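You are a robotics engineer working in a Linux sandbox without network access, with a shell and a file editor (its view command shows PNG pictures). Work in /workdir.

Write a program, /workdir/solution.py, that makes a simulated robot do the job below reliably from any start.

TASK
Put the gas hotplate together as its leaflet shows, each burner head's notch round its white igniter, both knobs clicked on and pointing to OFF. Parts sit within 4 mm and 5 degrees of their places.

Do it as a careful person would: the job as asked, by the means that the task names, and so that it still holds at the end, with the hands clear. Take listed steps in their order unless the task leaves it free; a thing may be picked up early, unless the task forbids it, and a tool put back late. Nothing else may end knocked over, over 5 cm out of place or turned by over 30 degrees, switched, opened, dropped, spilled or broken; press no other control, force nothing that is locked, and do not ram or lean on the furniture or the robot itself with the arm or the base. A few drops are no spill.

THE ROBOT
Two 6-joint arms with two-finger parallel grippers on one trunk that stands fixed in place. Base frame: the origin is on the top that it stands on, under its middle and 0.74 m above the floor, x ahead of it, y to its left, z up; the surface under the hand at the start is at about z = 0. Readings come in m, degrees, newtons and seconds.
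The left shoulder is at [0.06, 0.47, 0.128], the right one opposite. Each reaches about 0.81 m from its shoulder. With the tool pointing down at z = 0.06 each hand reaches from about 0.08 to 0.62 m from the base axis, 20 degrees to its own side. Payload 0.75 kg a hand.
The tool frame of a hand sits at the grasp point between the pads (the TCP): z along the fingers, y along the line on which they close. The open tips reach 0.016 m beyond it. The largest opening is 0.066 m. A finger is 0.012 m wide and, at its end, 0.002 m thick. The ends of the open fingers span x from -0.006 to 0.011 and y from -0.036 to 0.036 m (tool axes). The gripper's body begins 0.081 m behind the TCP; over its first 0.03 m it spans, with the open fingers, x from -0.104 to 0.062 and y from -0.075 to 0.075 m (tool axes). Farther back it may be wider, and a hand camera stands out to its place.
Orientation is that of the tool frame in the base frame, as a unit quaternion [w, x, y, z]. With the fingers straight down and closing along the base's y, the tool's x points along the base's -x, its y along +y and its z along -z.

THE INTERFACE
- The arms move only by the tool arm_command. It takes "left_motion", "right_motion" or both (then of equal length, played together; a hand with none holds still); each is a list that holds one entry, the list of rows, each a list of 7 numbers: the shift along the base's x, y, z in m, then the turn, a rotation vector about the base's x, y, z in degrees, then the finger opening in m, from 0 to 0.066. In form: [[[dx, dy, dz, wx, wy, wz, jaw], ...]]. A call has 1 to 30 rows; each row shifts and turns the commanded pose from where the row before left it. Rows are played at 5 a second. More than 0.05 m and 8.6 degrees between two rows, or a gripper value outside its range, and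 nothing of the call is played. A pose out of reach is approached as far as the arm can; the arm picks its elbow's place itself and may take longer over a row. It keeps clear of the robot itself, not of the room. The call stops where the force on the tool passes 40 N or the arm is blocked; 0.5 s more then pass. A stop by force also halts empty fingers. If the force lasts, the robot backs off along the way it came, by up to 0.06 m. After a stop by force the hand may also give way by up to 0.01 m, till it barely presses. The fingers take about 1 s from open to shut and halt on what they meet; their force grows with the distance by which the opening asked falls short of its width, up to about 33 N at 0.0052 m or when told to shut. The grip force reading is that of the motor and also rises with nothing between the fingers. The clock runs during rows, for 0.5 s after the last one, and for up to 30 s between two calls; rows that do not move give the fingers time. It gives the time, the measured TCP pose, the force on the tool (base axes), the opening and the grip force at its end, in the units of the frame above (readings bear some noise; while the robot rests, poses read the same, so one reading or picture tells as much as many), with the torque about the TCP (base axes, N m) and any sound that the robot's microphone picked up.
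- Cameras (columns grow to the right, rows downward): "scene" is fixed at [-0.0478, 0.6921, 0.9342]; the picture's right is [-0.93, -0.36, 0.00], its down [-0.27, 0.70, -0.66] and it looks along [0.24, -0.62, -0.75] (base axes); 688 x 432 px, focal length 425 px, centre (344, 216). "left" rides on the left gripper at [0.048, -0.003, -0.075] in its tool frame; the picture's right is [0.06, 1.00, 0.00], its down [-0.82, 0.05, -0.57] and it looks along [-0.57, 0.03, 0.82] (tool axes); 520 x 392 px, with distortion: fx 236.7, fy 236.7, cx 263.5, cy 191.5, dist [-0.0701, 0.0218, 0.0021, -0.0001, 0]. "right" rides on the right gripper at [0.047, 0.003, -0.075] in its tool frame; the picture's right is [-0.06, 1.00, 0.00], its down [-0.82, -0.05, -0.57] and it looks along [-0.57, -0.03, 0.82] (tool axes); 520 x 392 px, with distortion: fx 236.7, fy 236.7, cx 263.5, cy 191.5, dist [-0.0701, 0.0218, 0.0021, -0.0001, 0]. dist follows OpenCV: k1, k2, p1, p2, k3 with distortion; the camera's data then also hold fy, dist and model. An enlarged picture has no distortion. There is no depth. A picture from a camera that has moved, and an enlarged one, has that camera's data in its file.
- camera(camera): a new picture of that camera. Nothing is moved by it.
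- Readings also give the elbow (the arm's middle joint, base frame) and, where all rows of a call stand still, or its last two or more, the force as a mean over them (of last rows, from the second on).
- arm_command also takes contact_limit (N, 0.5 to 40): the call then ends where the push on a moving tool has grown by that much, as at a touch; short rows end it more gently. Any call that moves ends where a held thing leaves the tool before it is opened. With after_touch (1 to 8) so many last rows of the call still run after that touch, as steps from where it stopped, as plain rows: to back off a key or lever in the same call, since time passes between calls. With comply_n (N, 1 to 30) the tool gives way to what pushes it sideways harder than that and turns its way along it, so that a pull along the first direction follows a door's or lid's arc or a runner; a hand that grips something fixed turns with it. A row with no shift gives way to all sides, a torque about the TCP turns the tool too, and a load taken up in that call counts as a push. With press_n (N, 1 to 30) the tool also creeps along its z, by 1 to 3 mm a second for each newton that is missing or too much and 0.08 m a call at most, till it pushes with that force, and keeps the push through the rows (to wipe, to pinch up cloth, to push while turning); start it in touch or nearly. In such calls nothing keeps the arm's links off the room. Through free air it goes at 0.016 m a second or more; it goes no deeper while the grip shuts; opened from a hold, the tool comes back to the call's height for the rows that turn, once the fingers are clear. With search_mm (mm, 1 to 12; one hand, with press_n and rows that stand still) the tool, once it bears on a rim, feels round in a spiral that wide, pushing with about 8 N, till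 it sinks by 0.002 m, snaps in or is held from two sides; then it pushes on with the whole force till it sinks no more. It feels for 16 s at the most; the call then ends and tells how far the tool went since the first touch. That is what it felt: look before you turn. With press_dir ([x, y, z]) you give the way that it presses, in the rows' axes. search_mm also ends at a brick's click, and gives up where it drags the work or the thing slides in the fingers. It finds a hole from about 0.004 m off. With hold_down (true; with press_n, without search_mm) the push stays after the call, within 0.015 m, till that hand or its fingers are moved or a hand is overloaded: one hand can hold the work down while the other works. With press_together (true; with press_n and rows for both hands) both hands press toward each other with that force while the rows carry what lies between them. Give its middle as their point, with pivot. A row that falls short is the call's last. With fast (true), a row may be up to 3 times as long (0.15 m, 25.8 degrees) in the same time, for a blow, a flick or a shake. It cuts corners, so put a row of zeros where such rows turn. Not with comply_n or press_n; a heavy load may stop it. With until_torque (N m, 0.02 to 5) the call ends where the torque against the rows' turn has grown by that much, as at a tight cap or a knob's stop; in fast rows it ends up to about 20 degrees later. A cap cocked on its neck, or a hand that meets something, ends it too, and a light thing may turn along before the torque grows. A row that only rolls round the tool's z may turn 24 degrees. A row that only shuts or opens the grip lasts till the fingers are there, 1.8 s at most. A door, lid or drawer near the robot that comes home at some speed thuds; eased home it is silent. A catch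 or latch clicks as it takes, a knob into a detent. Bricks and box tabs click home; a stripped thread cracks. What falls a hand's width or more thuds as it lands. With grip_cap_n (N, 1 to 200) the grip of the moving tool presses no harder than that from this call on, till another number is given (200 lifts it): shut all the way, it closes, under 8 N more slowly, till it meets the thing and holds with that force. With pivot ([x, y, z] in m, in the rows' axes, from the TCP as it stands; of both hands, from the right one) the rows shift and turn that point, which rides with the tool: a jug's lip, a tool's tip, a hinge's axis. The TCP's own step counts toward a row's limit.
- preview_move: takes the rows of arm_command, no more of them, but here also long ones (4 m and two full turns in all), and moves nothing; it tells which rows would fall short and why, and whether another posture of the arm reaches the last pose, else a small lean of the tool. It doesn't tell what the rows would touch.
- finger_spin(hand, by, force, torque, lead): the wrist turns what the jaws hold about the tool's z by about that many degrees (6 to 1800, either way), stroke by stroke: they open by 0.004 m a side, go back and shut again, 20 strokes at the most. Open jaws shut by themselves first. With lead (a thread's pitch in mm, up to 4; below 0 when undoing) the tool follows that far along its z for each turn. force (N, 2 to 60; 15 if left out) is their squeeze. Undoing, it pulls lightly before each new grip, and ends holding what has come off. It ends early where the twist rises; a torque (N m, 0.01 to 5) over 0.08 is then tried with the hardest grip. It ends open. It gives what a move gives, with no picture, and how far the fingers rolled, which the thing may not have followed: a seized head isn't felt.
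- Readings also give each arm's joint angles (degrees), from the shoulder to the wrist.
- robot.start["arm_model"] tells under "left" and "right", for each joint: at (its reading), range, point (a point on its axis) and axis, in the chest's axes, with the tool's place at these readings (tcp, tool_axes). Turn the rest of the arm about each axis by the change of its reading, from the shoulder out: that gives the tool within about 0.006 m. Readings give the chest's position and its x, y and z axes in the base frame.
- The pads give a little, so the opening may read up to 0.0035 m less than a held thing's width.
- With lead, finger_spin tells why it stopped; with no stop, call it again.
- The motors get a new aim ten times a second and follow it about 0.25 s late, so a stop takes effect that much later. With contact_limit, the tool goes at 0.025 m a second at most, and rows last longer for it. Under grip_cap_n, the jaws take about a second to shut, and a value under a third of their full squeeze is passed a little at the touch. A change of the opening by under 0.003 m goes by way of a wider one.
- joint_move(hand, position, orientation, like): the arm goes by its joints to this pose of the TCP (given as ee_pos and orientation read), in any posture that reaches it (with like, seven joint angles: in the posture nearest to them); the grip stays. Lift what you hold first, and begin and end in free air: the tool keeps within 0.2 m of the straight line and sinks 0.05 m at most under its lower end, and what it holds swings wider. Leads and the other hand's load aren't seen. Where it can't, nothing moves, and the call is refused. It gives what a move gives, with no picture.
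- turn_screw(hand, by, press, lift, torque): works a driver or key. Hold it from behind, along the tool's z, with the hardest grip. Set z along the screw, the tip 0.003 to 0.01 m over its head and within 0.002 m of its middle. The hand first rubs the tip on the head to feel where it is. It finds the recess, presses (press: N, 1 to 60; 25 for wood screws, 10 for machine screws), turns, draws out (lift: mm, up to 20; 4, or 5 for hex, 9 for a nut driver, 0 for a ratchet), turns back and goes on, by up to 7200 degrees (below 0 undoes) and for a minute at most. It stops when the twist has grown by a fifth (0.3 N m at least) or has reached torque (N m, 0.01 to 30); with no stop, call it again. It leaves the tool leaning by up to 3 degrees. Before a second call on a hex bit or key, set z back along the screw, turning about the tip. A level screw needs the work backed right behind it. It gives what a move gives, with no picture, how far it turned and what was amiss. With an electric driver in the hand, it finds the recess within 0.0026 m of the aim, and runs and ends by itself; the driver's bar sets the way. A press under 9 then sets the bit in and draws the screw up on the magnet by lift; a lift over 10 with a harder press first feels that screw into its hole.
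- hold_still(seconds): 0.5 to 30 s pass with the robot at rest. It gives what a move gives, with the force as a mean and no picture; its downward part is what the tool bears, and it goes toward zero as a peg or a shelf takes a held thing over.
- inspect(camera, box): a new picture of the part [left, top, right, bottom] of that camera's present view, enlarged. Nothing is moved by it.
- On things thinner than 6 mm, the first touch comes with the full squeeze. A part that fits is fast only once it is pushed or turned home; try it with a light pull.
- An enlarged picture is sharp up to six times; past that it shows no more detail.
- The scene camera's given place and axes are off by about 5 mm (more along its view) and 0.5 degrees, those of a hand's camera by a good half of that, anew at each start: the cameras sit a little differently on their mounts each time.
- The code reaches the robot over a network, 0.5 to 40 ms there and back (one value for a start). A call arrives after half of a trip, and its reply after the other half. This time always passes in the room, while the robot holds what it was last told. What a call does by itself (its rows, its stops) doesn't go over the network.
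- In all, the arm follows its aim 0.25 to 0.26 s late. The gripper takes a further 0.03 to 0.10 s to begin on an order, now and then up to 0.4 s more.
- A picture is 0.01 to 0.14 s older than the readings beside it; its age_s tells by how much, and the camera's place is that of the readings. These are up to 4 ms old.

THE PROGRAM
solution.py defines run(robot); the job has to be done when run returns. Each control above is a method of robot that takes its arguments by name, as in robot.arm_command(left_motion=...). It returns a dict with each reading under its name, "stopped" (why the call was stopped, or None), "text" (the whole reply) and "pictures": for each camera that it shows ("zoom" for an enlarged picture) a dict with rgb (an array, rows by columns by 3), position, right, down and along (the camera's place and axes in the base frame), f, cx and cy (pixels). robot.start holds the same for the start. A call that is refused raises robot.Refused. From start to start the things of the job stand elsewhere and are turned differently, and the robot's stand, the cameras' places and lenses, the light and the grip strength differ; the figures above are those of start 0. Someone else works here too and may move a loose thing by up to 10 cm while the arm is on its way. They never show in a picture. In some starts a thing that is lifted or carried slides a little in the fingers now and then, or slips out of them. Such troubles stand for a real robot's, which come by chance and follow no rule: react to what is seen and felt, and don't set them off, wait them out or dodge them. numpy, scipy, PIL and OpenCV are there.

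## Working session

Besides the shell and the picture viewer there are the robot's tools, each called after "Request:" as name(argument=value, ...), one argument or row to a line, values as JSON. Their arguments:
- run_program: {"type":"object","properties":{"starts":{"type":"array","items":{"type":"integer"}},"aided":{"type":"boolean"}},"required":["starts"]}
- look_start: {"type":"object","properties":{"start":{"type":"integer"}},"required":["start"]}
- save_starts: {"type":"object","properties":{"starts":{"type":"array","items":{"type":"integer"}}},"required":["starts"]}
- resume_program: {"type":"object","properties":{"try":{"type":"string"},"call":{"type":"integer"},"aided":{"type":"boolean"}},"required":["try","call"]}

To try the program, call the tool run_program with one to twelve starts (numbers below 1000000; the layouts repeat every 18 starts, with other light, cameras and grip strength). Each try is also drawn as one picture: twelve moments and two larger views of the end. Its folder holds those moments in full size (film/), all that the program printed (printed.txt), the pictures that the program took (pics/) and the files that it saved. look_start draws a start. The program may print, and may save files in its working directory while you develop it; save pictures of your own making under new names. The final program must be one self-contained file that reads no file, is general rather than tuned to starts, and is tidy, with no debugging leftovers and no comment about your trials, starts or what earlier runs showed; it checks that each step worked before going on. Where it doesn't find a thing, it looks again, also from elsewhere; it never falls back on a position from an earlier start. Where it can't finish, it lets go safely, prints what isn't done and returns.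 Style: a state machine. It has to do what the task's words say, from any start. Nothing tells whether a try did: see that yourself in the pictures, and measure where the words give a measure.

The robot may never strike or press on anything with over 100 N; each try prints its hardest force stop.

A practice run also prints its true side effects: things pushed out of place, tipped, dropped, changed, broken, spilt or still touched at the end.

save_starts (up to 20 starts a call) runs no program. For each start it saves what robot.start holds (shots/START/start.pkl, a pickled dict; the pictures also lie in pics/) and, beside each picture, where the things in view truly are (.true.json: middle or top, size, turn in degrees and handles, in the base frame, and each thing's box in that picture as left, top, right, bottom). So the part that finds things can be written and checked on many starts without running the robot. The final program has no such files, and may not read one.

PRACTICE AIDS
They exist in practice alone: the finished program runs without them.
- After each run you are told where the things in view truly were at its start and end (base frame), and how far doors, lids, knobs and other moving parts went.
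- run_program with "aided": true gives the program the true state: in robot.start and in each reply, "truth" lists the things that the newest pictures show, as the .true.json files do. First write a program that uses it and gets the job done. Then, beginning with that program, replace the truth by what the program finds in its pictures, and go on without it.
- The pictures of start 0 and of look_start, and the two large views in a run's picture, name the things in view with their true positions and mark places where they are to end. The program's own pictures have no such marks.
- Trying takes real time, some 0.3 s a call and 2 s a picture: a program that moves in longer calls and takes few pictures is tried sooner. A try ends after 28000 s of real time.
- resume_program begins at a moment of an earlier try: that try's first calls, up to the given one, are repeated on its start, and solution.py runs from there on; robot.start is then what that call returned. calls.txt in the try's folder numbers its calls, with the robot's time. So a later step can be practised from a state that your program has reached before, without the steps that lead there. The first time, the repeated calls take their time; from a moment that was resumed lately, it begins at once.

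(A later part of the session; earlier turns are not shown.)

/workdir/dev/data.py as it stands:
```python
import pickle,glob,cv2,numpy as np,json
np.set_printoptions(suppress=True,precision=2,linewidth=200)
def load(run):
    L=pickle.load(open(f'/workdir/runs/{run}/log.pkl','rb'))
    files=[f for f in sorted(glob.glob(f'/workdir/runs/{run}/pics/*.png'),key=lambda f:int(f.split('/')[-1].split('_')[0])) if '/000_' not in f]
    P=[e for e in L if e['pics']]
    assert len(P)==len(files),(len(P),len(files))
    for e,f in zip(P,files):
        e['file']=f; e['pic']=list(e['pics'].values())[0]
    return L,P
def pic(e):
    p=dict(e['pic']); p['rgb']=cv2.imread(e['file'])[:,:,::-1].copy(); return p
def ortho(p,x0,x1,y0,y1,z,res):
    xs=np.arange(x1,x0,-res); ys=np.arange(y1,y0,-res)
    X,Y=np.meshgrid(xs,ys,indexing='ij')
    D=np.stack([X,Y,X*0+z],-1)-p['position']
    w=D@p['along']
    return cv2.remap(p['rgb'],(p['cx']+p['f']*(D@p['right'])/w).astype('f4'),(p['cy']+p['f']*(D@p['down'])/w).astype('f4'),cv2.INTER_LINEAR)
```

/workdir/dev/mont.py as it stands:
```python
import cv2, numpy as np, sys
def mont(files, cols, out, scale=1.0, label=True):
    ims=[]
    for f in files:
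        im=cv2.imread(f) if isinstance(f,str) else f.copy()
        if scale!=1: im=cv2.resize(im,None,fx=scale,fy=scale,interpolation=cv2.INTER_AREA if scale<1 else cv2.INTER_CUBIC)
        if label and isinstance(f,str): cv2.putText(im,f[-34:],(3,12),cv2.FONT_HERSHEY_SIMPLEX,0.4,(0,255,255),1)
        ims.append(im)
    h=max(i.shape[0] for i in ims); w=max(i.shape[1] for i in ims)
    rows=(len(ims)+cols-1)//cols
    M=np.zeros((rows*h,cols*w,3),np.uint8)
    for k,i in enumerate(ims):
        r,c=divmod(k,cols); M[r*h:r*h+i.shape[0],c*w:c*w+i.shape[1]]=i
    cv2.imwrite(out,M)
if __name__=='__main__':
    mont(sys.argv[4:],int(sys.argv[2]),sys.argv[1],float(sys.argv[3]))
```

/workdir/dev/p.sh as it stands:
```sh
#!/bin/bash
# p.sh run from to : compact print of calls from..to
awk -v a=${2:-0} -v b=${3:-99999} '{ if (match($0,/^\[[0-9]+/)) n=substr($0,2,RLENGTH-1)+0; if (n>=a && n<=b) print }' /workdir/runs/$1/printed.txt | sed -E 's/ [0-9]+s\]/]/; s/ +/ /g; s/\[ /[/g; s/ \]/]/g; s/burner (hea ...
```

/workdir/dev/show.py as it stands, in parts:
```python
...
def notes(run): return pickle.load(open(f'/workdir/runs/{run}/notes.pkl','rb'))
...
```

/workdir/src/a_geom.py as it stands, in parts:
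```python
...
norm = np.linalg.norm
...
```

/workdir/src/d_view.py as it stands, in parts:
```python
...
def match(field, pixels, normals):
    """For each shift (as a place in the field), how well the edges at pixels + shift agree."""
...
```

```bash
cd /workdir; ls runs/011_start11; for r in 0 3 4 7; do echo "=== $r"; W=230 dev/p.sh 011_start$r | awk '/APPROACH grate/{p=1} /APPROACH knob/{p=0} p' | grep -E 'APPROACH|grip vs|rise|lower|off target|REPLY|miss' ; done | cut -c1-200
```

```text
calls.txt
film
film.png
log.pkl
notes.pkl
pics
printed.txt
solution.py
=== 0
[692] APPROACH grate right burner -1 from [206. -298. -1.] to [368. -106. 56.] cost 3.64 lean 0 yaws -103 -91
[722] lower 27.5/2 25.5/3 23.8/3 21.9/3 20.8/3 18.7/3 16.8/3 14.7/3 12.1/2 11.1/3 10.1/2 7.7/2 6.1/2 4.8/3 2.7/3 -0.1/3 stray 1.75
[729] rise 0.0/4 1.2/-7 4.0/-8 9.3/-8 18.5/-8 26.0/-8 stray 1.19
[730] grip vs plan [-0.1 0.3 0.9 -0.7 0.6 0.4] gap 6.5
[734] grip vs plan [-0.1 0.3 1.1 -0.7 0.6 0.3] gap 6.5
[740] grip vs plan [0.2 0.2 1.2 -0.6 1. 0.6] gap 6.5
[745] grip vs plan [0.1 0.3 1.2 -0.7 1. 0.6] gap 6.5
[748] miss [-0.18 -0.02 -10.14 0.47 0.09 -0.02] gap 6.5
[759] lower 13.9/-3 12.9/-1 12.3/0 11.2/3 11.0/14 stray 2.03
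[763] rise 0.0/-3 4.3/-5 5.4/-7 12.7/-6 20.0/-7 stray 1.48
[763] miss [-1.29 -0.35 -26.95 0.18 -0.18 -0.15] gap 6.5
[765] grip vs plan [0.1 0.3 0.5 -0.7 1.5 0.3] gap 6.5
[773] grip vs plan [0.5 0.2 0.7 -0.6 2. 0.6] gap 6.5
[778] grip vs plan [0.2 0.4 0.7 -0.9 1.6 0.3] gap 6.5
[788] miss [-0.91 0.57 -8.84 0.5 -0.15 0.11] gap 6.9
[795] lower 12.8/-3 11.6/2 11.4/13 stray 0.73
[800] rise 0.0/-2 4.1/-5 4.5/-6 7.6/-7 16.9/-6 19.2/-7 stray 0.88
[800] miss [-0.09 1.47 -26.71 0.41 -0.1 0.41] gap 6.5
[802] grip vs plan [0.2 0.1 0.3 -0.5 2.1 0.4] gap 6.5
[806] grip vs plan [-0.1 0.3 0.2 -0.8 1.7 0.2] gap 6.5
[813] grip vs plan [0.4 0.1 0.4 -0.5 2.3 0.6] gap 6.5
[820] miss [0.12 -0.19 -6.77 0.27 -0.26 -0.06] gap 6.4
[831] lower 11.0/-2 8.4/-1 7.1/-1 6.0/-1 4.9/1 4.7/2 4.1/3 4.0/14 stray 1.16
[831] miss [-0.21 0.43 -0.02 -0.19 0.09 0.18] gap 6.6
[838] rise 0.0/-0 2.6/-3 8.0/-2 15.3/-3 28.1/-2 29.4/-3 stray 1.14
[841] off target [0.8 -1. 1.1 -0.4 -0. 0.] seated -1
[841] APPROACH grate right burner 0 from [459. -320. 0.] to [126. 130. 0.] cost 5.50 lean 0 yaws -176 179
[873] lower 24.9/2 23.6/1 22.9/2 22.0/2 20.1/3 18.5/2 16.3/2 14.8/2 13.2/2 11.5/2 8.2/1 7.4/2 5.2/2 3.1/2 1.3/1 -0.0/1 stray 2.08
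[882] rise 0.0/6 0.8/-5 1.8/-5 2.8/-6 4.5/-6 8.6/-8 16.8/-7 24.8/-7 stray 2.23
[883] grip vs plan [0.3 -0.3 0.5 0.5 0.4 -0.3] gap 6.5
[886] grip vs plan [-1.3 -0.5 4.7 1.1 -3.1 -0.5] gap 6.8
[903] lower 22.7/-1 21.8/-1 18.9/-2 17.0/-2 16.1/-1 13.9/-1 11.7/-1 11.1/1 10.7/2 10.3/3 stray 1.55
[903] miss [-0.62 -1.65 1.66 -0.69 0.01 0.06] gap 6.8
[911] rise 0.0/-0 0.7/-2 3.0/-2 5.7/-3 10.8/-3 21.5/-3 30.1/-3 stray 1.68
[913] off target [0.7 2.2 -2.3 0. 0. -0.5] seated 0
[913] APPROACH grate left burner 1 from [127. 132. -2.] to [369. 70. 56.] cost 3.55 lean 0 yaws 179 89
[942] lower 27.2/2 24.5/2 24.0/2 22.8/2 21.3/3 19.1/2 17.4/2 15.0/2 12.5/2 10.7/2 9.2/2 7.2/2 6.4/2 4.3/2 1.9/2 0.3/2 stray 1.35
[950] rise 0.0/6 2.1/-6 2.3/-5 4.2/-6 7.9/-8 16.8/-7 25.2/-7 stray 1.17
[951] grip vs plan [0.5 -0. 0.5 0.3 1.8 -1.1] gap 6.7
[955] grip vs plan [-0.8 -0.6 0.4 1.2 -0.1 -0.] gap 6.7
[961] grip vs plan [-0.5 -0.7 0.4 1.2 0.2 -0.2] gap 6.7
[965] grip vs plan [-0.3 -0.6 0.4 1.1 0.5 -0.3] gap 6.7
[975] miss [-0.14 -0.17 -9.96 -0.15 0.08 0.06] gap 6.7
[990] lower 13.8/-4 12.3/-2 10.3/-2 8.6/-1 7.6/-1 7.2/-1 6.3/-1 5.2/1 4.2/6 stray 1.33
[990] miss [1.24 -1.82 -0.02 0.01 -0.23 -0.09] gap 6.7
[996] rise 0.0/-0 6.1/-3 15.2/-3 27.6/-3 30.6/-3 stray 2.14
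[999] off target [-0.5 0.9 0.8 0.1 0.1 -0.1] seated 1
=== 3
[758] APPROACH grate right burner -1 from [443. -374. -2.] to [372. -154. 56.] cost 3.57 lean 0 yaws -157 179
[788] lower 27.3/2 25.9/2 24.6/2 23.0/2 21.1/2 19.2/2 17.5/2 15.4/2 13.7/2 11.7/2 10.3/2 8.1/2 6.4/2 4.6/2 2.8/2 -0.5/2 stray 1.6
[797] rise 0.0/3 0.4/-6 0.8/-6 2.4/-7 5.2/-7 12.5/-7 22.0/-7 25.2/-7 stray 1.13
[798] grip vs plan [-1.3 -0.2 0.7 0.9 0.2 0.2] gap 6.4
[802] grip vs plan [-1.1 -0.6 0.4 1.7 -0.3 -0.] gap 6.4
[807] grip vs plan [-0.9 -0.6 0.5 1.5 -0.3 0.1] gap 6.4
[812] grip vs plan [-0.9 -0.6 0.6 1.4 -0.2 0.1] gap 6.4
[813] miss [-0.22 0.14 -10.97 0.19 0. -0.06] gap 6.4
[822] lower 15.2/-2 13.5/-1 10.8/-1 9.3/-1 7.4/-1 5.8/-1 5.1/8 stray 1.07
[822] miss [0.77 0.41 -1.23 0.08 -0.33 -0.01] gap 6.4
[828] rise 0.0/-0 4.3/-3 9.7/-4 19.1/-3 30.0/-3 stray 0.81
[831] off target [-0.6 -0.7 1.1 -0.4 -0.1 0.1] seated -1
[831] APPROACH grate right burner 1 from [81. -308. -1.] to [374. 22. 56.] cost 3.85 lean 0 yaws -85 -1
[862] lower 26.3/2 23.2/3 21.9/3 20.0/3 18.3/3 16.4/3 14.7/3 13.1/3 11.6/3 9.8/3 7.8/3 5.8/3 3.1/3 1.7/2 0.6/3 -0.4/2 stray 1.68
[868] rise 0.0/10 3.7/-6 6.9/-10 13.7/-10 24.8/-9 stray 1.85
=== 4
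[751] APPROACH grate right burner -1 from [135. -285. -2.] to [373. -150. 56.] cost 3.43 lean 0 yaws -99 -90
[780] lower 27.1/0 25.6/2 23.6/3 21.8/3 20.4/2 18.8/3 16.9/3 14.8/3 12.8/2 11.0/3 9.1/3 7.3/3 5.9/3 4.1/3 1.6/2 1.0/2 -0.0/2 stray 1.39
[787] rise 0.0/8 3.2/-7 6.2/-8 11.7/-8 21.9/-8 25.6/-7 stray 1.94
[788] grip vs plan [-0.8 -0.2 1.4 -0.6 0.9 0.8] gap 6.4
[792] grip vs plan [-1.6 0.2 1.1 -1.4 -0.1 0.5] gap 6.4
[799] grip vs plan [-1.5 -0.1 1.6 -0.7 0.6 0.4] gap 6.4
[803] grip vs plan [0.5 0.4 3.2 -2.1 3.2 0.9] gap 6.4
[813] miss [-0.01 -0.64 -5.56 2.12 -1.47 0.25] gap 6.4
[821] lower 10.5/-1 7.7/-0 4.5/-1 4.0/-0 3.4/2 2.5/6 stray 1.05
[821] miss [0.54 -0.54 2.46 2.22 -1.51 -0.35] gap 6.4
[828] rise 0.0/-1 2.3/-2 6.3/-3 13.3/-3 24.3/-3 31.0/-3 stray 1.32
[831] off target [0.1 0.3 0.6 -0.2 -0.1 0.8] seated -1
[831] APPROACH grate right burner 1 from [402. -334. -1.] to [372. 26. 56.] cost 3.96 lean 0 yaws 83 0
[862] lower 26.4/0 25.7/2 23.6/2 22.3/2 20.3/2 17.3/2 16.2/2 15.3/2 13.0/2 11.4/2 8.7/2 6.7/2 5.7/2 3.7/2 1.3/2 0.1/2 stray 1.14
[871] rise 0.0/3 0.1/-5 0.9/-6 2.2/-6 4.7/-7 10.0/-7 19.4/-7 26.3/-7 stray 1.66
[872] grip vs plan [-1.1 -0.8 -2.4 0.7 -1.7 0.7] gap 6.7
[877] grip vs plan [-0.8 -0.1 -1. -0.8 -0.9 0.4] gap 6.6
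[882] grip vs plan [-1.7 0.8 0.6 -2.5 -1.7 0.1] gap 6.6
[888] grip vs plan [-1.7 -0.5 1.6 -1.8 -0.8 -0.] gap 6.6
[893] miss [0.04 -0.13 -8.01 0.54 -0.27 0.17] gap 6.6
[903] lower 12.7/-3 12.3/-2 11.5/-1 10.1/-1 9.7/-1 9.6/-2 9.5/-1 9.3/9 stray 0.98
[908] rise 0.0/0 1.2/-6 3.1/-6 7.3/-7 10.6/-7 21.9/-6 stray 1.35
[908] miss [-0.93 -2.19 -27.44 -0.16 -0.17 0.52] gap 6.5
[910] grip vs plan [-1.7 0.6 0.4 -2.1 -2.1 0.1] gap 6.5
[914] grip vs plan [-1.8 0.6 0.5 -2.2 -2.3 0.2] gap 6.5
[921] grip vs plan [-0.2 0.4 0.1 -1.9 -0.3 0.2] gap 6.5
[931] miss [0.68 0.08 -14.21 -1.16 0.78 0.05] gap 6.6
[945] lower 16.6/-3 15.3/-2 13.7/-3 13.6/-2 11.8/-2 10.8/-3 10.7/-1 8.3/-1 6.4/-2 4.8/-1 3.9/0 3.5/2 3.4/10 stray 1.34
[945] miss [1.05 -1.44 -2.01 -1.83 1.5 -0.28] gap 6.7
[952] rise 0.0/1 5.0/-2 11.2/-3 22.6/-2 27.8/-3 34.1/-3 stray 1.54
[955] off target [-0. 0.1 0.8 0.1 -0.4 0.6] seated 1
=== 7
[713] APPROACH grate right burner -1 from [186. -259. -1.] to [321. -52. 56.] cost 3.35 lean 0 yaws -100 -90
[741] lower 27.7/2 26.4/3 24.4/2 22.7/2 21.0/2 19.2/2 17.7/2 16.0/2 14.1/2 11.9/2 10.2/2 8.2/2 6.7/3 4.2/2 3.1/2 1.5/2 -0.2/2 stray 1.44
[747] rise 0.0/5 3.3/-7 7.3/-7 14.6/-7 24.8/-7 stray 1.25
[748] grip vs plan [1.7 0.2 0.8 -0.9 1.5 0.6] gap 6.8
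[752] grip vs plan [3.9 -0.4 4. 0.4 4.3 1.9] gap 7.3
[758] grip vs plan [0.9 1.8 5.2 -4.5 -0.1 0.3] gap 7.3
[763] grip vs plan [0.8 1.9 5.4 -4.7 -0.2 0.2] gap 7.3
[770] miss [-0.18 -0.06 -8.92 -0.49 0.22 0.17] gap 7.4
[780] lower 12.8/-3 11.2/-1 10.7/-1 9.3/-1 7.3/-1 6.0/-0 4.6/-0 3.7/9 stray 0.73
[780] miss [-0.42 -0.35 -0.07 -0.56 0.49 0.01] gap 7.3
[786] rise 0.0/0 4.5/-3 10.0/-3 19.5/-3 29.8/-2 stray 0.89
[789] off target [-0.3 1. 0.5 0. -0.1 0.1] seated -1
[789] APPROACH grate right burner 0 from [363. -237. -1.] to [96. -130. 0.] cost 5.62 lean 0 yaws 175 180
[818] lower 27.3/2 26.3/2 24.4/2 22.5/2 20.9/2 18.8/2 16.5/1 15.4/2 13.4/2 11.8/2 10.1/2 8.1/2 6.4/2 4.4/2 2.1/1 1.0/2 -0.0/2 stray 1.89
[826] rise 0.0/3 0.7/-6 2.3/-6 5.4/-7 11.5/-7 22.3/-7 25.2/-7 stray 1.22
[827] grip vs plan [0.3 -0. 1.3 0.1 0.9 0.2] gap 6.7
[830] grip vs plan [-2. 0.4 3. 1. -4.7 -0.7] gap 7.4
[847] lower 24.2/-1 22.3/-1 21.1/-0 18.6/-1 17.3/-1 15.9/-0 13.7/-0 12.1/-0 10.3/1 10.2/13 stray 0.91
[847] miss [-0.1 0.22 1.78 -0.08 0.06 0.23] gap 7.0
[853] rise 0.0/-0 7.2/-3 14.0/-3 25.7/-3 30.1/-3 stray 1.27
[855] off target [0.1 -0.8 -0.8 0. 0. -1.2] seated 0
[855] APPROACH grate left burner 1 from [96. -131. -1.] to [322. 124. 56.] cost 3.86 lean 0 yaws 179 180
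[886] lower 25.8/2 23.3/2 22.8/3 20.1/2 17.8/1 15.5/2 12.4/2 8.9/1 8.5/1 7.7/1 7.4/2 5.1/1 3.5/1 2.0/2 0.6/2 -2.2/2 stray 1.79
[897] rise 0.0/0 0.1/1 0.2/-3 1.1/-4 2.1/-4 5.3/-6 6.2/-5 8.3/-6 14.0/-7 25.1/-6 stray 1.25
[898] grip vs plan [-1. 2.5 2.3 -5. -1.2 -0.4] gap 8.0
[902] grip vs plan [-3.5 -2.5 5. -1.9 -5.1 -0.] gap 9.1
[908] grip vs plan [-2.4 -0.6 5.3 -2.2 -2.9 0.4] gap 7.9
[913] grip vs plan [-2.6 3.3 4.1 -6.3 -2.9 -0.2] gap 7.2
[923] miss [0.28 0.14 -15.83 -1.41 -1.88 0.14] gap 7.6
[936] lower 20.7/-2 19.4/-0 19.0/0 17.3/0 16.3/0 13.3/-0 11.7/0 10.7/0 8.1/1 6.7/1 5.2/2 4.4/8 stray 1.23
[936] miss [-0.2 -0.92 0.62 -1.39 -1.57 -0.01] gap 7.0
[943] rise 0.0/1 3.2/-3 7.1/-4 13.8/-4 25.5/-3 30.0/-3 stray 3.92
[946] off target [0.9 0.5 0.8 0.6 0. 0.1] seated 1
```

```bash
cd /workdir/dev; python3 show.py 011_start3 844 869 && grep -n "" ../runs/011_start3/calls.txt | sed -n 860,870p | cut -c1-200
```

```text
860:860 1087.9 s arm_command
861:861 1089.0 s arm_command
862:862 1090.2 s arm_command
863:863 1091.7 s arm_command
864:864 1093.2 s arm_command
865:865 1094.5 s arm_command
866:866 1095.6 s arm_command
867:867 1096.7 s arm_command
868:868 1097.8 s arm_command
869:869 1097.9 s inspect
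870:870 1099.4 s arm_command
```

View /workdir/pics/m1.png

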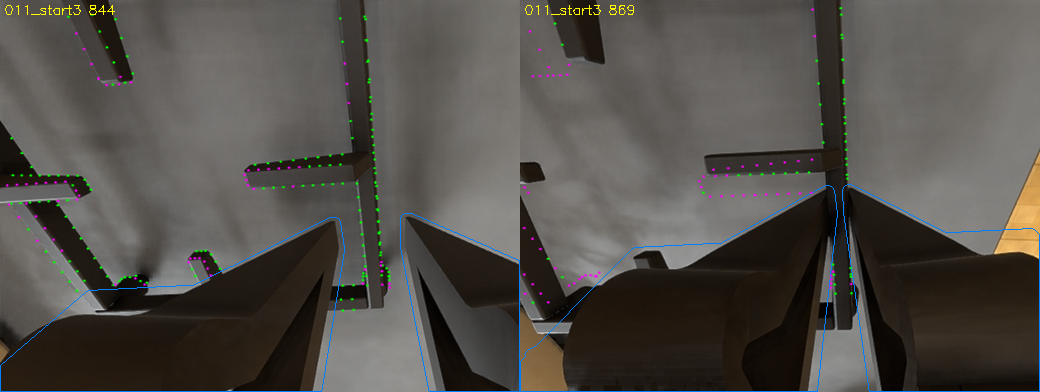

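View /workdir/runs/011_start3/film.png

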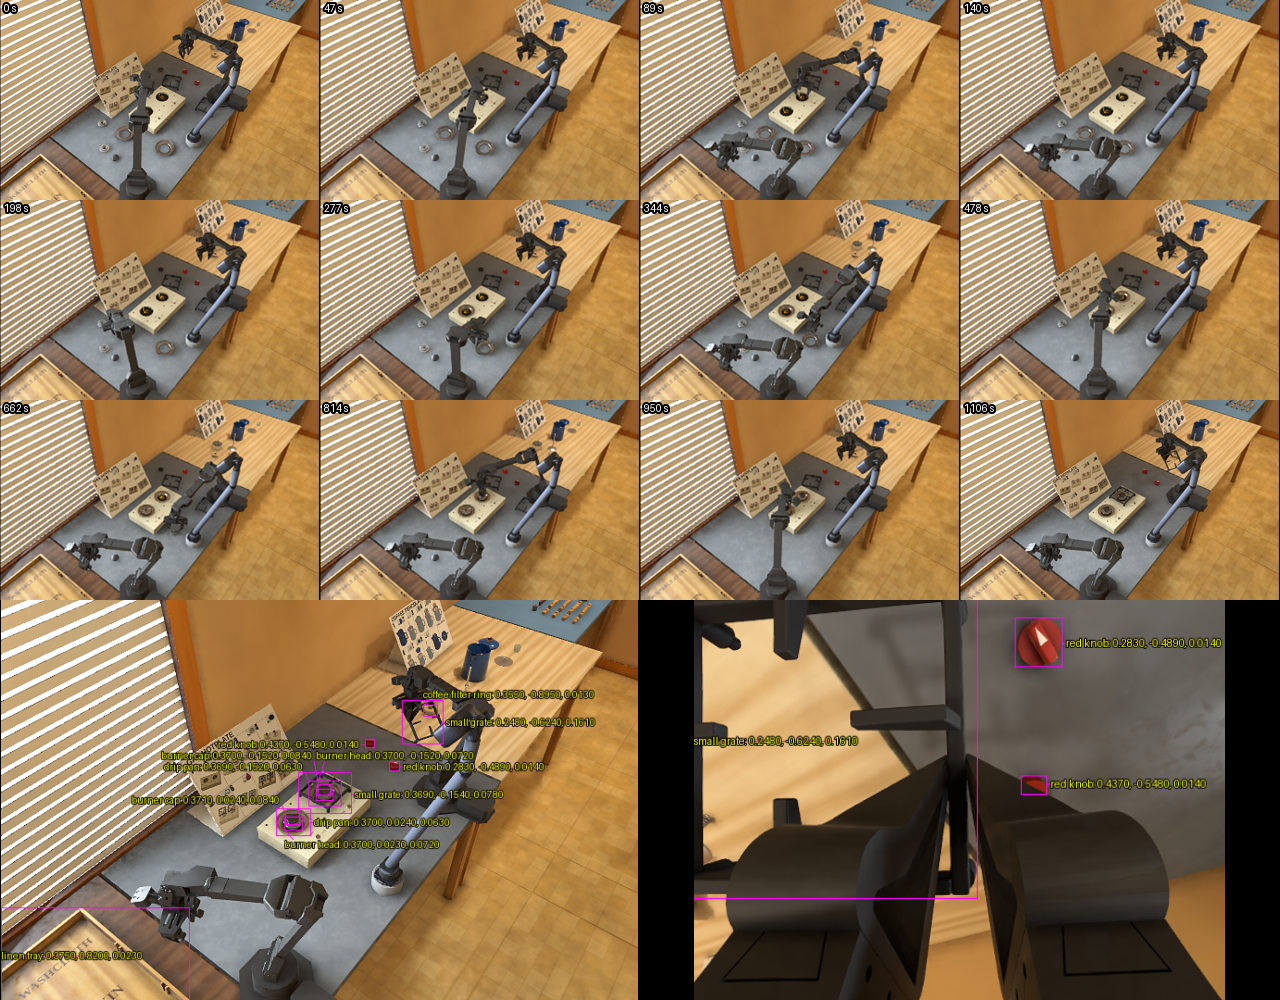

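```bash
cd /workdir/dev; cat > t9.py <<'E'
from core import *
import sys
for run in sys.argv[2:]:
    L,P=load(run); N=pickle.load(open(f'/workdir/runs/{run}/notes.pkl','rb'))
    S=[m for m in N if m['what']=='state']
    for a,b in zip(S,S[1:]):
        if a['name']=='grasp' and sys.argv[1] in a['kind']:
            E=[e for e in L[a['n']:b['n']] if e['call']=='arm_command']
            side='left' if 'left_motion' in E[0]['args'] else 'right'
            i=[k for k,e in enumerate(E) if e['args'][side+'_motion'][0][0][6]==0][0]
            print(run,a['n'],side)
            for e in E[i-1:i+3]+E[-1:]: print('   ',e['n'],round(e[side+'_finger_gap']*1000,1),e[side+'_gripper_force'],e[side+'_force'],e[side+'_torque'],np.round(np.array(e[side+'_ee_pos'])*1000,1), e[side+'_joint angles'])
E
python3 t9.py grate 011_start3 011_start7 011_start4 | cut -c1-170
```

```text
011_start3 772 right
    789 10.7 0.1 [-0.8, -0.4, 0.8] [-0.01, 0.11, -0.01] [ 485.4 -418.2   33.8] [7.6, 22.2, 0.0, 97.7, -1.5, 60.1, -16.5]
    790 6.4 29.7 [-3.4, 0.6, 3.5] [-0.11, -0.19, 0.02] [ 485.4 -418.4   33.7] [7.5, 22.3, 0.0, 97.7, -1.5, 60.2, -16.6]
    791 6.4 29.7 [0.9, -1.2, -4.9] [-0.09, -0.21, -0.01] [ 485.4 -418.3   34.1] [7.5, 22.2, 0.0, 97.7, -1.5, 60.2, -16.7]
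    792 6.4 30.0 [0.5, -0.8, -6.2] [-0.1, -0.25, -0.06] [ 484.4 -418.7   34.5] [7.5, 22.2, 0.0, 97.6, -1.6, 60.6, -16.3]
    797 6.4 30.1 [-0.8, 0.7, -7.4] [-0.18, -0.31, 0.04] [ 485.8 -418.7   58.9] [7.6, 20.2, 0.0, 95.6, -1.6, 64.4, -16.7]
011_start3 844 right
    863 9.9 0.0 [0.4, 1.1, 2.4] [-0.12, -0.04, 0.01] [  16.  -291.1   35.3] [105.4, -19.5, 0.0, 150.2, -1.9, 49.1, 9.1]
    864 6.8 30.3 [-0.7, 1.6, 12.0] [-0.31, 0.03, 0.01] [  16.3 -291.    35. ] [105.4, -19.5, 0.0, 150.3, -2.1, 48.9, 9.1]
    865 6.8 29.7 [-0.6, 1.4, -6.1] [0.17, 0.22, -0.03] [  16.  -289.6   38.7] [105.4, -20.8, 0.0, 150.4, -2.0, 48.9, 9.1]
    866 6.8 30.3 [0.1, 2.3, -10.1] [0.26, 0.29, -0.01] [  17.  -292.7   41.9] [105.4, -21.1, 0.0, 149.8, -2.1, 51.1, 9.2]
    868 6.8 29.6 [-1.4, 1.6, -10.4] [0.24, 0.1, -0.09] [  16.  -290.9   59.8] [105.4, -23.4, 0.0, 147.4, -1.8, 56.0, 9.1]
011_start7 725 right
    742 10.7 0.1 [0.8, 1.1, 1.4] [-0.01, 0.0, 0.02] [ 130.5 -226.5   33.8] [75.7, -5.9, 0.0, 137.6, -3.2, 48.2, -9.2]
    743 6.8 20.0 [0.4, -1.3, 6.5] [0.13, 0.01, -0.02] [ 130.4 -226.5   33.7] [75.7, -5.9, 0.0, 137.6, -3.2, 48.2, -9.2]
    744 6.8 20.8 [-0.5, 0.0, -6.4] [0.21, 0.14, 0.04] [ 129.2 -226.4   37. ] [75.8, -6.7, 0.0, 137.5, -2.9, 48.6, -9.3]
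    745 6.8 19.7 [0.0, -0.1, -6.8] [0.22, 0.21, -0.05] [ 130.2 -227.    41. ] [75.8, -7.0, 0.0, 136.9, -3.2, 50.1, -8.8]
    747 6.8 20.3 [0.7, 0.7, -7.4] [0.23, 0.18, 0.01] [ 131.2 -227.1   58.6] [75.7, -9.8, 0.0, 135.6, -3.2, 53.7, -9.2]
011_start7 801 right
    819 10.4 0.1 [0.9, 0.5, 1.4] [-0.05, 0.08, -0.03] [ 380.  -300.3   33.7] [29.2, 11.6, 0.0, 114.5, -2.8, 53.6, 29.7]
    820 6.7 19.6 [-0.7, -2.2, 2.6] [0.07, -0.22, 0.01] [ 380.1 -300.2   33.7] [29.2, 11.6, 0.0, 114.4, -2.8, 53.7, 29.7]
    821 6.7 19.8 [0.1, -0.3, -6.2] [-0.02, -0.21, 0.01] [ 379.5 -300.7   34.4] [29.2, 11.5, 0.0, 114.4, -2.8, 54.1, 29.9]
    822 6.7 19.9 [-1.0, -0.6, -5.9] [-0.15, -0.15, -0.02] [ 379.2 -300.8   36. ] [29.2, 11.4, 0.0, 114.2, -2.9, 54.6, 29.9]
    826 6.7 20.4 [-0.2, -0.7, -6.5] [-0.22, -0.17, 0.02] [ 380.3 -300.5   59. ] [29.2, 9.0, 0.0, 112.5, -2.7, 58.4, 29.7]
011_start7 869 left
    887 10.2 0.0 [-0.7, 2.6, 1.3] [-0.01, -0.06, -0.01] [119.2 -64.3  31.4] [83.0, 43.9, 0.0, 59.9, 2.0, 77.5, 84.1]
    888 6.8 19.7 [-0.7, 5.4, 0.2] [-0.26, 0.06, -0.04] [119.1 -64.2  31.4] [83.0, 44.0, 0.0, 59.9, 2.0, 77.6, 84.1]
    889 6.8 20.4 [0.2, -8.9, 2.5] [0.22, -0.06, -0.02] [119.1 -64.   31.5] [83.0, 43.9, 0.0, 59.9, 1.9, 77.6, 84.0]
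    890 6.8 20.0 [1.1, -2.8, -3.6] [-0.13, -0.03, -0.01] [119.1 -64.   31.6] [83.0, 43.9, 0.0, 59.9, 1.9, 77.6, 84.0]
    897 8.0 20.0 [0.5, 0.4, -6.5] [0.06, -0.02, 0.01] [118.6 -64.7  56.5] [83.0, 42.8, 0.0, 57.0, 1.9, 81.7, 84.1]
011_start4 762 right
    781 10.6 0.0 [0.2, -1.5, 2.2] [-0.13, 0.05, -0.01] [  82.2 -261.8   33.4] [85.5, -12.1, 0.0, 144.1, -2.2, 50.5, 5.9]
    782 6.4 33.1 [1.6, -0.5, 10.7] [-0.27, 0.1, -0.02] [  82.1 -261.6   33.3] [85.7, -12.1, 0.0, 144.2, -2.4, 50.4, 6.3]
    783 6.4 32.4 [-1.0, 1.3, -7.6] [0.17, 0.13, 0.0] [  81.7 -260.3   36.4] [85.7, -12.9, 0.0, 144.2, -2.2, 50.5, 6.2]
    784 6.4 33.1 [0.8, 0.2, -8.1] [0.24, 0.27, 0.01] [  81.7 -262.3   39.6] [86.1, -13.3, 0.0, 143.8, -2.6, 52.1, 6.9]
    787 6.4 32.8 [0.0, 0.7, -8.2] [0.23, 0.18, 0.04] [  82.6 -261.    59.1] [85.6, -16.0, 0.0, 141.6, -2.3, 56.9, 6.2]
011_start4 843 right
    863 10.0 0.0 [1.7, 0.4, 2.1] [-0.05, 0.12, -0.01] [ 457.7 -371.1   32.1] [14.9, 20.4, 0.0, 101.1, -2.1, 60.4, 113.0]
    864 6.7 33.6 [-1.2, -0.8, 3.5] [0.26, -0.09, 0.03] [ 457.7 -371.1   32. ] [15.0, 20.4, 0.0, 101.1, -2.3, 60.4, 113.2]
    865 6.7 32.9 [0.4, 1.4, -5.8] [-0.03, -0.19, -0.01] [ 456.8 -371.2   32.1] [15.0, 20.4, 0.0, 101.0, -2.2, 60.7, 113.2]
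    866 6.7 33.2 [1.8, 1.4, -5.0] [0.04, -0.13, 0.0] [ 457.1 -371.4   32.9] [15.0, 20.4, 0.0, 101.0, -2.4, 60.7, 113.2]
    871 6.7 32.9 [0.2, -0.4, -7.1] [-0.01, -0.3, 0.01] [ 459.1 -372.3   58.4] [14.8, 18.2, 0.0, 98.9, -2.4, 64.8, 113.2]
```

```bash
cd /workdir; cat > dev/slides.py <<'E'
import re,sys,numpy as np
for run in sys.argv[1:]:
    kind=None; G=[]
    def flush():
        if len(G)>1:
            g=np.array(G); d=np.diff(g,axis=0); k=np.argmax(np.linalg.norm(d[:,1:4],axis=1))
            if np.linalg.norm(d[k,1:4])>1.0 or np.abs(g[0,1:4]).max()>2: print(run,kind,int(g[k+1,0]),'step',k,'first',g[0,1:],'change',d[k,1:].round(1))
    for l in open(f'/workdir/runs/{run}/printed.txt'):
        if 'APPROACH' in l and 'from' in l: flush(); G=[]; kind=' '.join(l.split()[3:5])
        m=re.match(r'\[(\d+).*grip vs plan \[(.*)\] gap (\S+)',l)
        if m: G.append([float(m[1]),*map(float,m[2].split()),float(m[3])])
    flush()
E
python3 dev/slides.py $(cd runs; ls -d 01*) | grep -v grate; sed -n 1,200p runs/011_start11/printed.txt | tail -5 | cut -c1-300
```

```text
010_start11 drip pan 129 step 0 first [ 4.3  1.2  1.4 -1.1 -0.3 -0.2  1.7] change [-0.1  0.   0.1 -0.1 -0.1  0.   0. ]
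010_start11 drip pan 199 step 0 first [ 3.3  1.1  0.4 -0.9  0.2 -0.3  1.6] change [-0.1  0.   0.3  0.  -0.1  0.   0. ]
010_start3 drip pan 132 step 0 first [ 3.6  1.1  1.  -0.7 -0.4 -0.2  2.4] change [ 0.2  0.1  0.2 -0.3  0.   0.   0. ]
010_start3 drip pan 218 step 0 first [-1.6  0.9  2.2 -0.7 -1.1  0.2  2.6] change [0. 0. 0. 0. 0. 0. 0.]
010_start7 drip pan 126 step 0 first [-1.4 -1.3  2.6  1.3 -0.1 -0.6  1.6] change [ 0.  -0.2  0.2  0.3  0.1  0.   0. ]
010_start7 drip pan 199 step 0 first [-4.4 -1.   0.9  0.8 -0.2 -0.1  2.3] change [ 0.  -0.3  1.3  0.5  1.1  0.  -0.3]
010_start7 burner head 372 step 0 first [-1.4 -0.1  2.1  0.4 -0.9  0.9 39. ] change [ 0.1  0.1  0.6 -0.5  0.   1.5 -0.1]
010_start7 burner head 431 step 0 first [-1.5 -0.1  2.9 -0.2  0.3 -0.  37.5] change [ 0.1  0.  -0.1  0.2  0.1  0.6  0. ]
010_start7 burner cap 521 step 2 first [-0.5  0.   0.5  0.2 -1.3 -0.4 43.4] change [-0.6  0.4  4.2 -1.2  1.4 -0.1  0. ]
010_start7 burner cap 576 step 1 first [ 3.8 -0.3  3.5  0.6 -0.8 -0.3 43.4] change [ 0.2  0.1 -0.3 -0.6  0.3  0.   0. ]
011_start0 drip pan 157 step 0 first [ 2.9  1.2 -0.5 -0.8 -0.7  0.1  1.5] change [0.  0.  0.3 0.1 0.1 0.  0. ]
011_start0 drip pan 239 step 0 first [ 3.1 -1.  -0.5  0.5 -0.1  0.2  2.1] change [ 0.1  0.   0.2  0.2 -0.1  0.   0. ]
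011_start11 drip pan 134 step 0 first [ 4.9  1.  -0.  -0.6  0.1  0.   2. ] change [ 0.   0.   0.1 -0.2 -0.1  0.   0. ]
011_start11 drip pan 213 step 0 first [ 3.4  1.   0.1 -0.7  0.2 -0.1  1.4] change [-0.1  0.1  0.2 -0.1  0.   0.   0. ]
011_start3 drip pan 132 step 0 first [ 3.2  1.1  0.5 -0.7 -0.1 -0.2  2.5] change [ 0.2  0.   0.2 -0.1  0.   0.   0. ]
011_start3 drip pan 205 step 0 first [-2.9  0.8 -0.8 -0.1  0.1 -0.   2.4] change [0.1 0.  0.  0.1 0.1 0.  0. ]
011_start4 drip pan 203 step 0 first [-2.5  1.3  0.7 -0.6  0.1  0.3  1.5] change [0.  0.  0.  0.  0.1 0.  0. ]
011_start7 drip pan 129 step 0 first [-3.7 -1.1  0.7  0.7  0.1  0.2  1.9] change [ 0.  -0.1  0.1  0.3  0.   0.   0. ]
011_start7 drip pan 203 step 0 first [-4.8 -1.   0.4  0.5  0.1  0.1  2. ] change [ 0.4 -0.5  2.9  1.3  1.7  0.  -0.5]
011_start7 burner head 444 step 1 first [ 2.4 -0.2 -1.1  0.1  0.5  0.1 38.7] change [ 0.   0.   0.1 -0.1  0.2  0.   0. ]
011_start7 burner cap 609 step 0 first [ -1.7   0.2  -1.   -1.3 -10.6  -0.3  43.4] change [ 3.4 -0.2  0.   0.7 25.1  0.   0. ]
CARRY: stopped in row 10 (left hand): the held thing left the tool; the commanded pose is now the measured one
[522 656s] RECOVER
[522 656s] FINISH
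real 963 s, cpu 60 s, pictures 125
.                                                                                                                                                                                                                                                                                                           
```

```bash
cd /workdir/dev; grep -n "meas grate" ../runs/011_start4/printed.txt | cut -c1-120 | head -12; python3 - <<'E'
from core import *
L,P=load('011_start4')
ims=[]
for n in (754,758,762,831):
    if 'file' in L[n-1]:
        im=cv2.imread(L[n-1]['file']); im=(255*(im/255.)**0.5).astype('u1'); ims.append(cv2.resize(im,None,fx=1.4,fy=1.4,interpolation=cv2.INTER_CUBIC))
mont(ims,2,'/workdir/pics/m1.png')
E
```

```text
13:[73 133s]   meas grate sup 0.84 436 at [ 134.9 -287.3   -2.4] yaw 80.9 tilt 0.0 d [-0.1  2.7 -2.4  0.  -0.  -0.1] | t
15:[80 144s]   meas grate sup 0.85 233 at [ 401.6 -333.8   -0.9] yaw 83.0 tilt 0.8 d [ 4.6  2.4 -0.9  0.5 -0.7  2. ] | t
19:[92 163s]   meas grate sup 0.91 382 at [ 134.8 -285.    -1.9] yaw 80.9 tilt 0.2 d [ 1.   0.8 -1.9 -0.1 -0.1 -0.1] | t
287:[754 968s]   meas grate sup 0.88 244 at [ 135.9 -287.    -2.1] yaw 80.7 tilt 0.3 d [ 1.1 -2.  -0.3 -0.3  0.2 -0.2] |
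288:[758 971s]   meas grate sup 0.86 196 at [ 136.3 -287.2   -2.1] yaw 80.7 tilt 0.4 d [ 0.4 -0.2  0.1 -0.3 -0.  -0. ] |
289:[762 976s]   meas grate sup 0.74 166 at [ 136.1 -287.6   -1.6] yaw 80.6 tilt 0.5 d [-0.1 -0.4  0.4 -0.5  0.  -0.1] |
293:[788 1004s]   meas grate sup 0.77 74 at [ 137.1 -287.8   22.4] yaw 79.7 tilt 1.3 d [ 0.5  0.5 -1.4 -1.2  0.5 -0.8] |
297:[792 1010s]   meas grate sup 0.76 76 at [ 373.4 -150.7  107. ] yaw 89.9 tilt 1.2 d [-0.4  0.8  0.3  1.   0.8  0.3] |
300:[799 1016s]   meas grate sup 0.77 75 at [ 373.2 -151.1   76.3] yaw 90.2 tilt 1.1 d [ 0.3 -0.1 -0.5 -0.7 -0.7  0.1] |
303:[803 1019s]   meas grate sup 0.74 77 at [ 373.  -153.1   66.2] yaw 90.0 tilt 3.1 d [-0.5 -2.  -1.6 -2.6  1.3 -0.5] |
314:[831 1050s]   meas grate sup 0.86 225 at [ 372.9 -149.8   56.6] yaw 91.1 tilt 0.2 d [ 0.6 -0.3  3.  -0.2 -0.1  0.4] 
318:[834 1062s]   meas grate sup 0.93 246 at [ 400.7 -336.1    1.3] yaw 82.6 tilt 0.6 d [-0.9 -2.3  2.2 -0.1  0.2 -0.4] 
```

View /workdir/pics/m1.png

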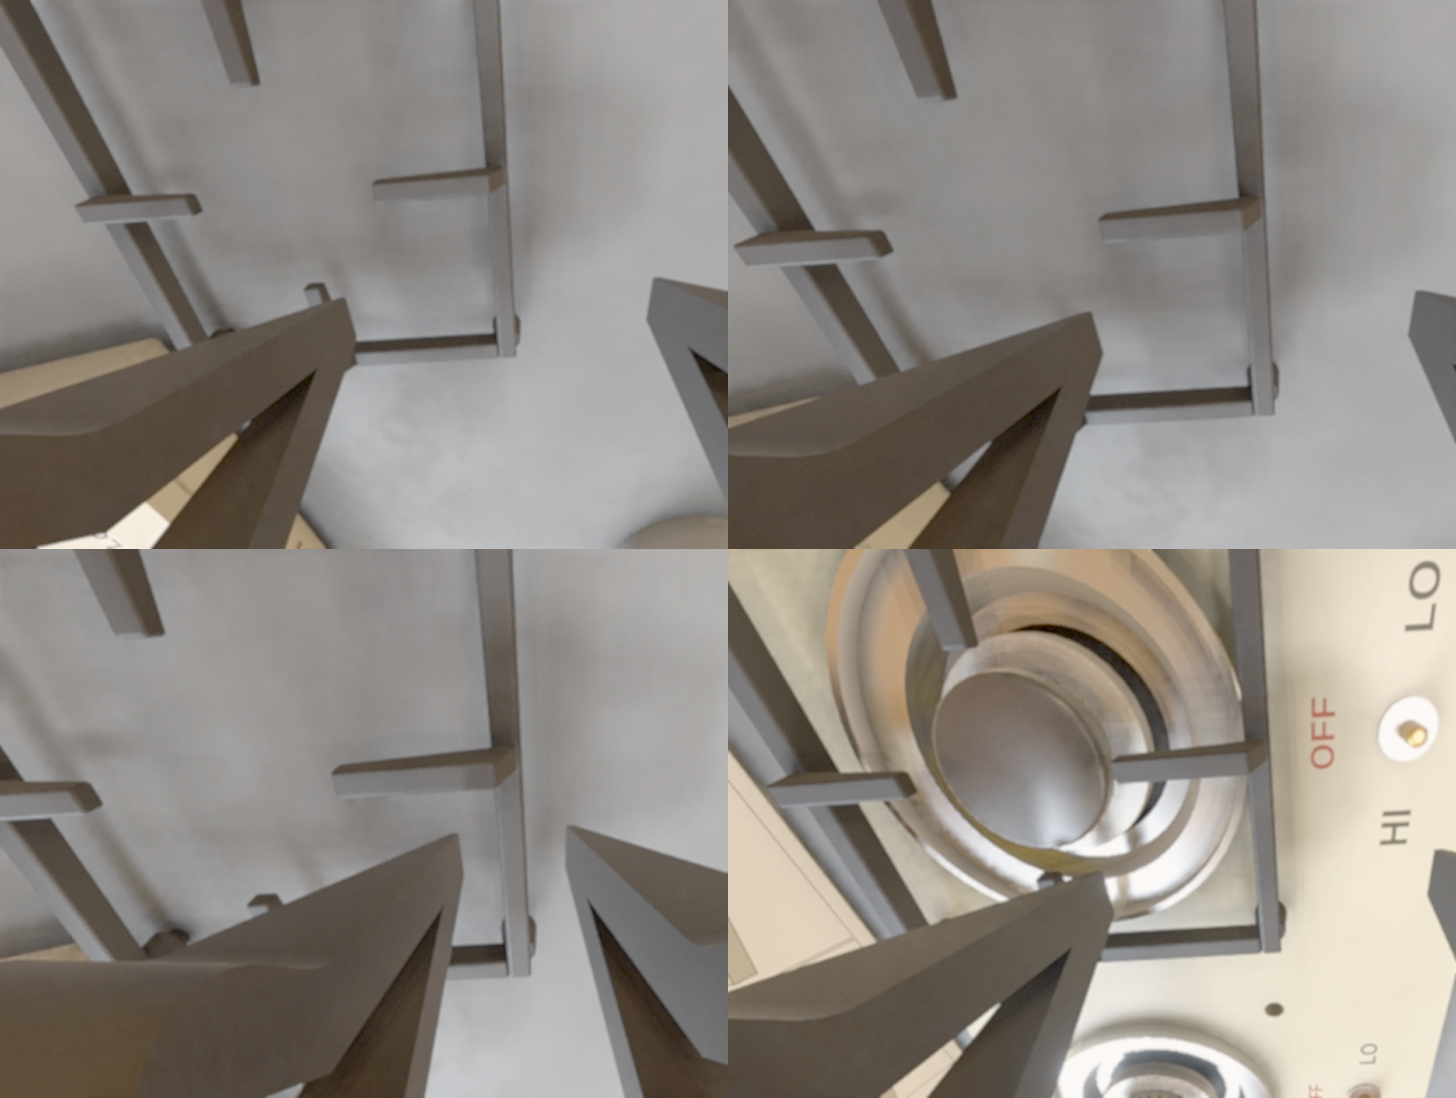

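```bash
cd /workdir; W=200 dev/p.sh 011_start0 0 135 | cut -c1-170; cd dev; cat > moved.py <<'E'
from data import *
import sys
for run in sys.argv[1:]:
    L=pickle.load(open(f'/workdir/runs/{run}/log.pkl','rb'))
    s=int(run.split('start')[1])%18
    K={}
    for c in('scene','left','right'):
        for t in json.load(open(f'../shots/{s}/pics/000_{c}.true.json'))['things']: K.setdefault(t['name'],[]).append(np.array(t['centre']))
    for e in L:
        if not e['pics']: continue
        for t in e.get('truth') or []:
            c=np.array(t['centre']); k=K.setdefault(t['name'],[])
            if all(np.linalg.norm(c-o)>.008 for o in k):
                d=min([np.linalg.norm(c*1000-e['tool'][:3,3])] if 'tool' in e else [999])
                if d>95 and k: print(run,e['n'],t['name'],c,'nearest known',round(min(np.linalg.norm(c-o) for o in k),3),'tool dist',round(d))
                k.append(c)
E
python3 moved.py $(cd ../runs; ls -d 00[5-9]* 01*)
```

```text
[0] LOCATE
[5] leaflet (array([643., -20., 1.]), -93)
[5] CALIBRATE
[50] calib 14 miss 0.41 plate [368.62 -17.8 64. 0. 0. -0.55] (array([-0.7, -0.3, 0.2, 2.4, -0. , -3.7]), array([-1.2, -0.5, 0.3, 0.1, 0.3, 0.])) (array([-1.7, -0.4, 0.4, 
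[51] leaflet (array([642., -18., 0.]), -93)
[51] SURVEY
[54] meas pan sup 0.96 273 at [319.1 284.3 -0.6] yaw -0.0 tilt 0.2 d [0.6 0.5 -0.6 0.2 -0. -0.] | T [-2.9 -2.8 -0.6] yaw 0.0 tilt 0
[55] meas head sup 0.93 282 at [432.5 435. -2.7] yaw -156.1 tilt 0.4 d [1.4 0. -2.7 0.6 0.1 -156.1] | T [0.4 -4. -2.7] yaw -0.1 tilt 0
[57] meas cap sup 0.85 152 at [221.2 403.1 -1.2] yaw 0.0 tilt 1.4 d [1.5 -0.6 -1.2 -1.4 -0.2 0.] | T [-2.8 -1.7 -1.7] yaw 0.0 tilt 0
[62] meas head sup 0.96 282 at [557.1 271.4 -0.7] yaw -165.9 tilt 0.4 d [0. 0.1 -0.7 0.1 0.5 -165.9] | T [-1.9 -2.7 -0.7] yaw -0.9 tilt 0
[67] meas pan sup 0.97 260 at [71.6 149.1 -1.1] yaw -0.0 tilt 0.2 d [0.3 -0.9 -1.1 0.1 -0.1 -0.] | T [-1.4 -0.9 -1.1] yaw 0.0 tilt 0
[68] meas knob sup 0.91 188 at [329. -474.6 -5.5] yaw -45.5 tilt 0.1 d [5.2 -25.8 -5.5 -0.1 0.1 -45.5] | T [-5. -10.6 -6.] yaw -1.5 tilt 0
[69] meas cap sup 0.63 148 at [506.3 -454.1 -3.7] yaw 0.0 tilt 0.4 d [2.5 -5.3 -3.7 0.2 0.3 -0.] | T [-5.7 -6.1 -4.2] yaw 0.0 tilt 0
[72] meas grate sup 0.8 442 at [209.1 -302.9 -2.1] yaw 77.1 tilt 0.1 d [-0.9 4.6 -2.1 0.1 -0. -0.9] | T [-3.9 -2.9 -2.1] yaw -0.9 tilt 0
[73] meas knob sup 0.91 187 at [329.9 -472.8 -3.3] yaw -45.1 tilt 0.1 d [8.6 -22.8 -3.3 -0.1 -0. -45.1] | T [-4.1 -8.8 -3.8] yaw -1.1 tilt 0
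[74] meas knob sup 0.81 174 at [186.1 -464.1 -7.7] yaw 38.1 tilt 0.5 d [11.1 -26.6 -7.7 -0.5 -0. 38.1] | T [-2.9 -19. -8.2] yaw -1.9 tilt 0
[76] meas cap sup 0.64 148 at [506.8 -453.2 -1.9] yaw -0.0 tilt 0.3 d [0.5 1.8 -1.9 -0. 0.3 -0.] | T [-5.2 -5.2 -2.4] yaw 0.0 tilt 0
[80] meas grate sup 0.91 265 at [206.4 -298.5 -0.9] yaw 77.0 tilt 0.2 d [0.9 5.3 -0.9 0. -0.2 -1.] | T [-6.7 1.5 -0.9] yaw -1.0 tilt 0
[81] meas knob sup 0.96 204 at [325.9 -464.2 -1.] yaw -44.3 tilt 0.4 d [-0.9 -0.4 -1. 0.3 -0.2 -44.3] | T [-8.2 -0.2 -1.5] yaw -0.3 tilt 0
[82] meas knob sup 0.85 105 at [181.3 -443.9 -2.7] yaw 40.0 tilt 0.9 d [-0.5 -0.2 -2.7 0.2 -0.9 40.] | T [-7.9 0.9 -3.2] yaw 0.0 tilt 0
[83] meas cap sup 0.86 128 at [504.5 -449.4 -0.6] yaw -0.0 tilt 1.1 d [-1. 0.6 -0.6 -0.1 1.1 0.] | T [-7.3 -1.4 -1.1] yaw 0.0 tilt 0
[86] meas grate sup 0.92 290 at [459.4 -320.2 0.3] yaw 4.4 tilt 0.1 d [5.4 -0.2 0.3 0.1 -0.1 1.4] | T [-7.6 -2.2 0.3] yaw -0.6 tilt 0
[104] meas knob sup 0.93 175 at [184.6 -453.6 -4.6] yaw 39.2 tilt 0.4 d [2.1 -21.1 -4.6 0.4 -0.2 39.2] | T [-4.4 -8.7 -5.1] yaw -0.8 tilt 0
[105] meas knob sup 0.93 174 at [184.6 -453.4 -4.4] yaw 39.0 tilt 0.3 d [0.9 0.4 -4.4 0.3 -0.2 39.] | T [-4.4 -8.5 -4.9] yaw -1.0 tilt 0
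[106] meas knob sup 0.92 184 at [329.3 -469.8 -2.3] yaw -45.7 tilt 0.3 d [4.3 -18.6 -2.3 -0.1 0.3 -45.7] | T [-4.7 -5.8 -2.8] yaw -1.7 tilt 0
[126] CHOOSE
[126] APPROACH pan left burner 1 from [319. 284. -1.] to [369. 70. 53.] cost 3.12 lean 0 yaws 150 164
[128] meas pan sup 0.95 306 at [320.9 285.6 0.1] yaw 0.0 tilt 0.2 d [1.8 1.3 0.7 -0.1 -0.1 -0.] | T [-1.1 -1.4 0.1] yaw 0.0 tilt 0
[133] meas pan sup 0.93 256 at [321. 285.2 0.5] yaw 0.0 tilt 0.1 d [0.1 -0.4 0.4 0.1 -0. -0.] | T [-1. -1.8 0.5] yaw 0.0 tilt 0
009_start11 154 drip pan [0.37 0.12 0.06] nearest known 0.029 tool dist 100
009_start3 370 drip pan [0.37 0.03 0.08] nearest known 0.01 tool dist 97
010_start11 167 drip pan [0.37 0.12 0.06] nearest known 0.027 tool dist 100
010_start11 237 drip pan [ 0.37 -0.05  0.06] nearest known 0.03 tool dist 108
010_start3 179 drip pan [0.37 0.02 0.06] nearest known 0.029 tool dist 97
010_start3 239 drip pan [0.12 0.09 0.01] nearest known 0.045 tool dist 101
010_start7 162 drip pan [0.32 0.12 0.06] nearest known 0.03 tool dist 99
010_start7 244 drip pan [ 0.32 -0.05  0.06] nearest known 0.029 tool dist 99
010_start7 332 burner head [0.28 0.56 0.01] nearest known 0.095 tool dist 99
011_start0 913 small grate [0.12 0.13 0.02] nearest known 0.118 tool dist 97
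011_start11 181 drip pan [0.37 0.12 0.06] nearest known 0.026 tool dist 96
011_start11 258 drip pan [ 0.37 -0.05  0.06] nearest known 0.03 tool dist 95
011_start3 230 drip pan [0.12 0.09 0.01] nearest known 0.044 tool dist 99
011_start3 683 burner cap [0.34 0.48 0.01] nearest known 0.088 tool dist 99
011_start3 830 small grate [ 0.37 -0.15  0.08] nearest known 0.011 tool dist 96
011_start4 227 drip pan [ 0.12 -0.1   0.01] nearest known 0.109 tool dist 98
011_start4 830 small grate [ 0.37 -0.15  0.08] nearest known 0.011 tool dist 97
011_start7 788 small grate [ 0.32 -0.05  0.08] nearest known 0.012 tool dist 96
011_start7 945 small grate [0.32 0.12 0.08] nearest known 0.018 tool dist 97
```

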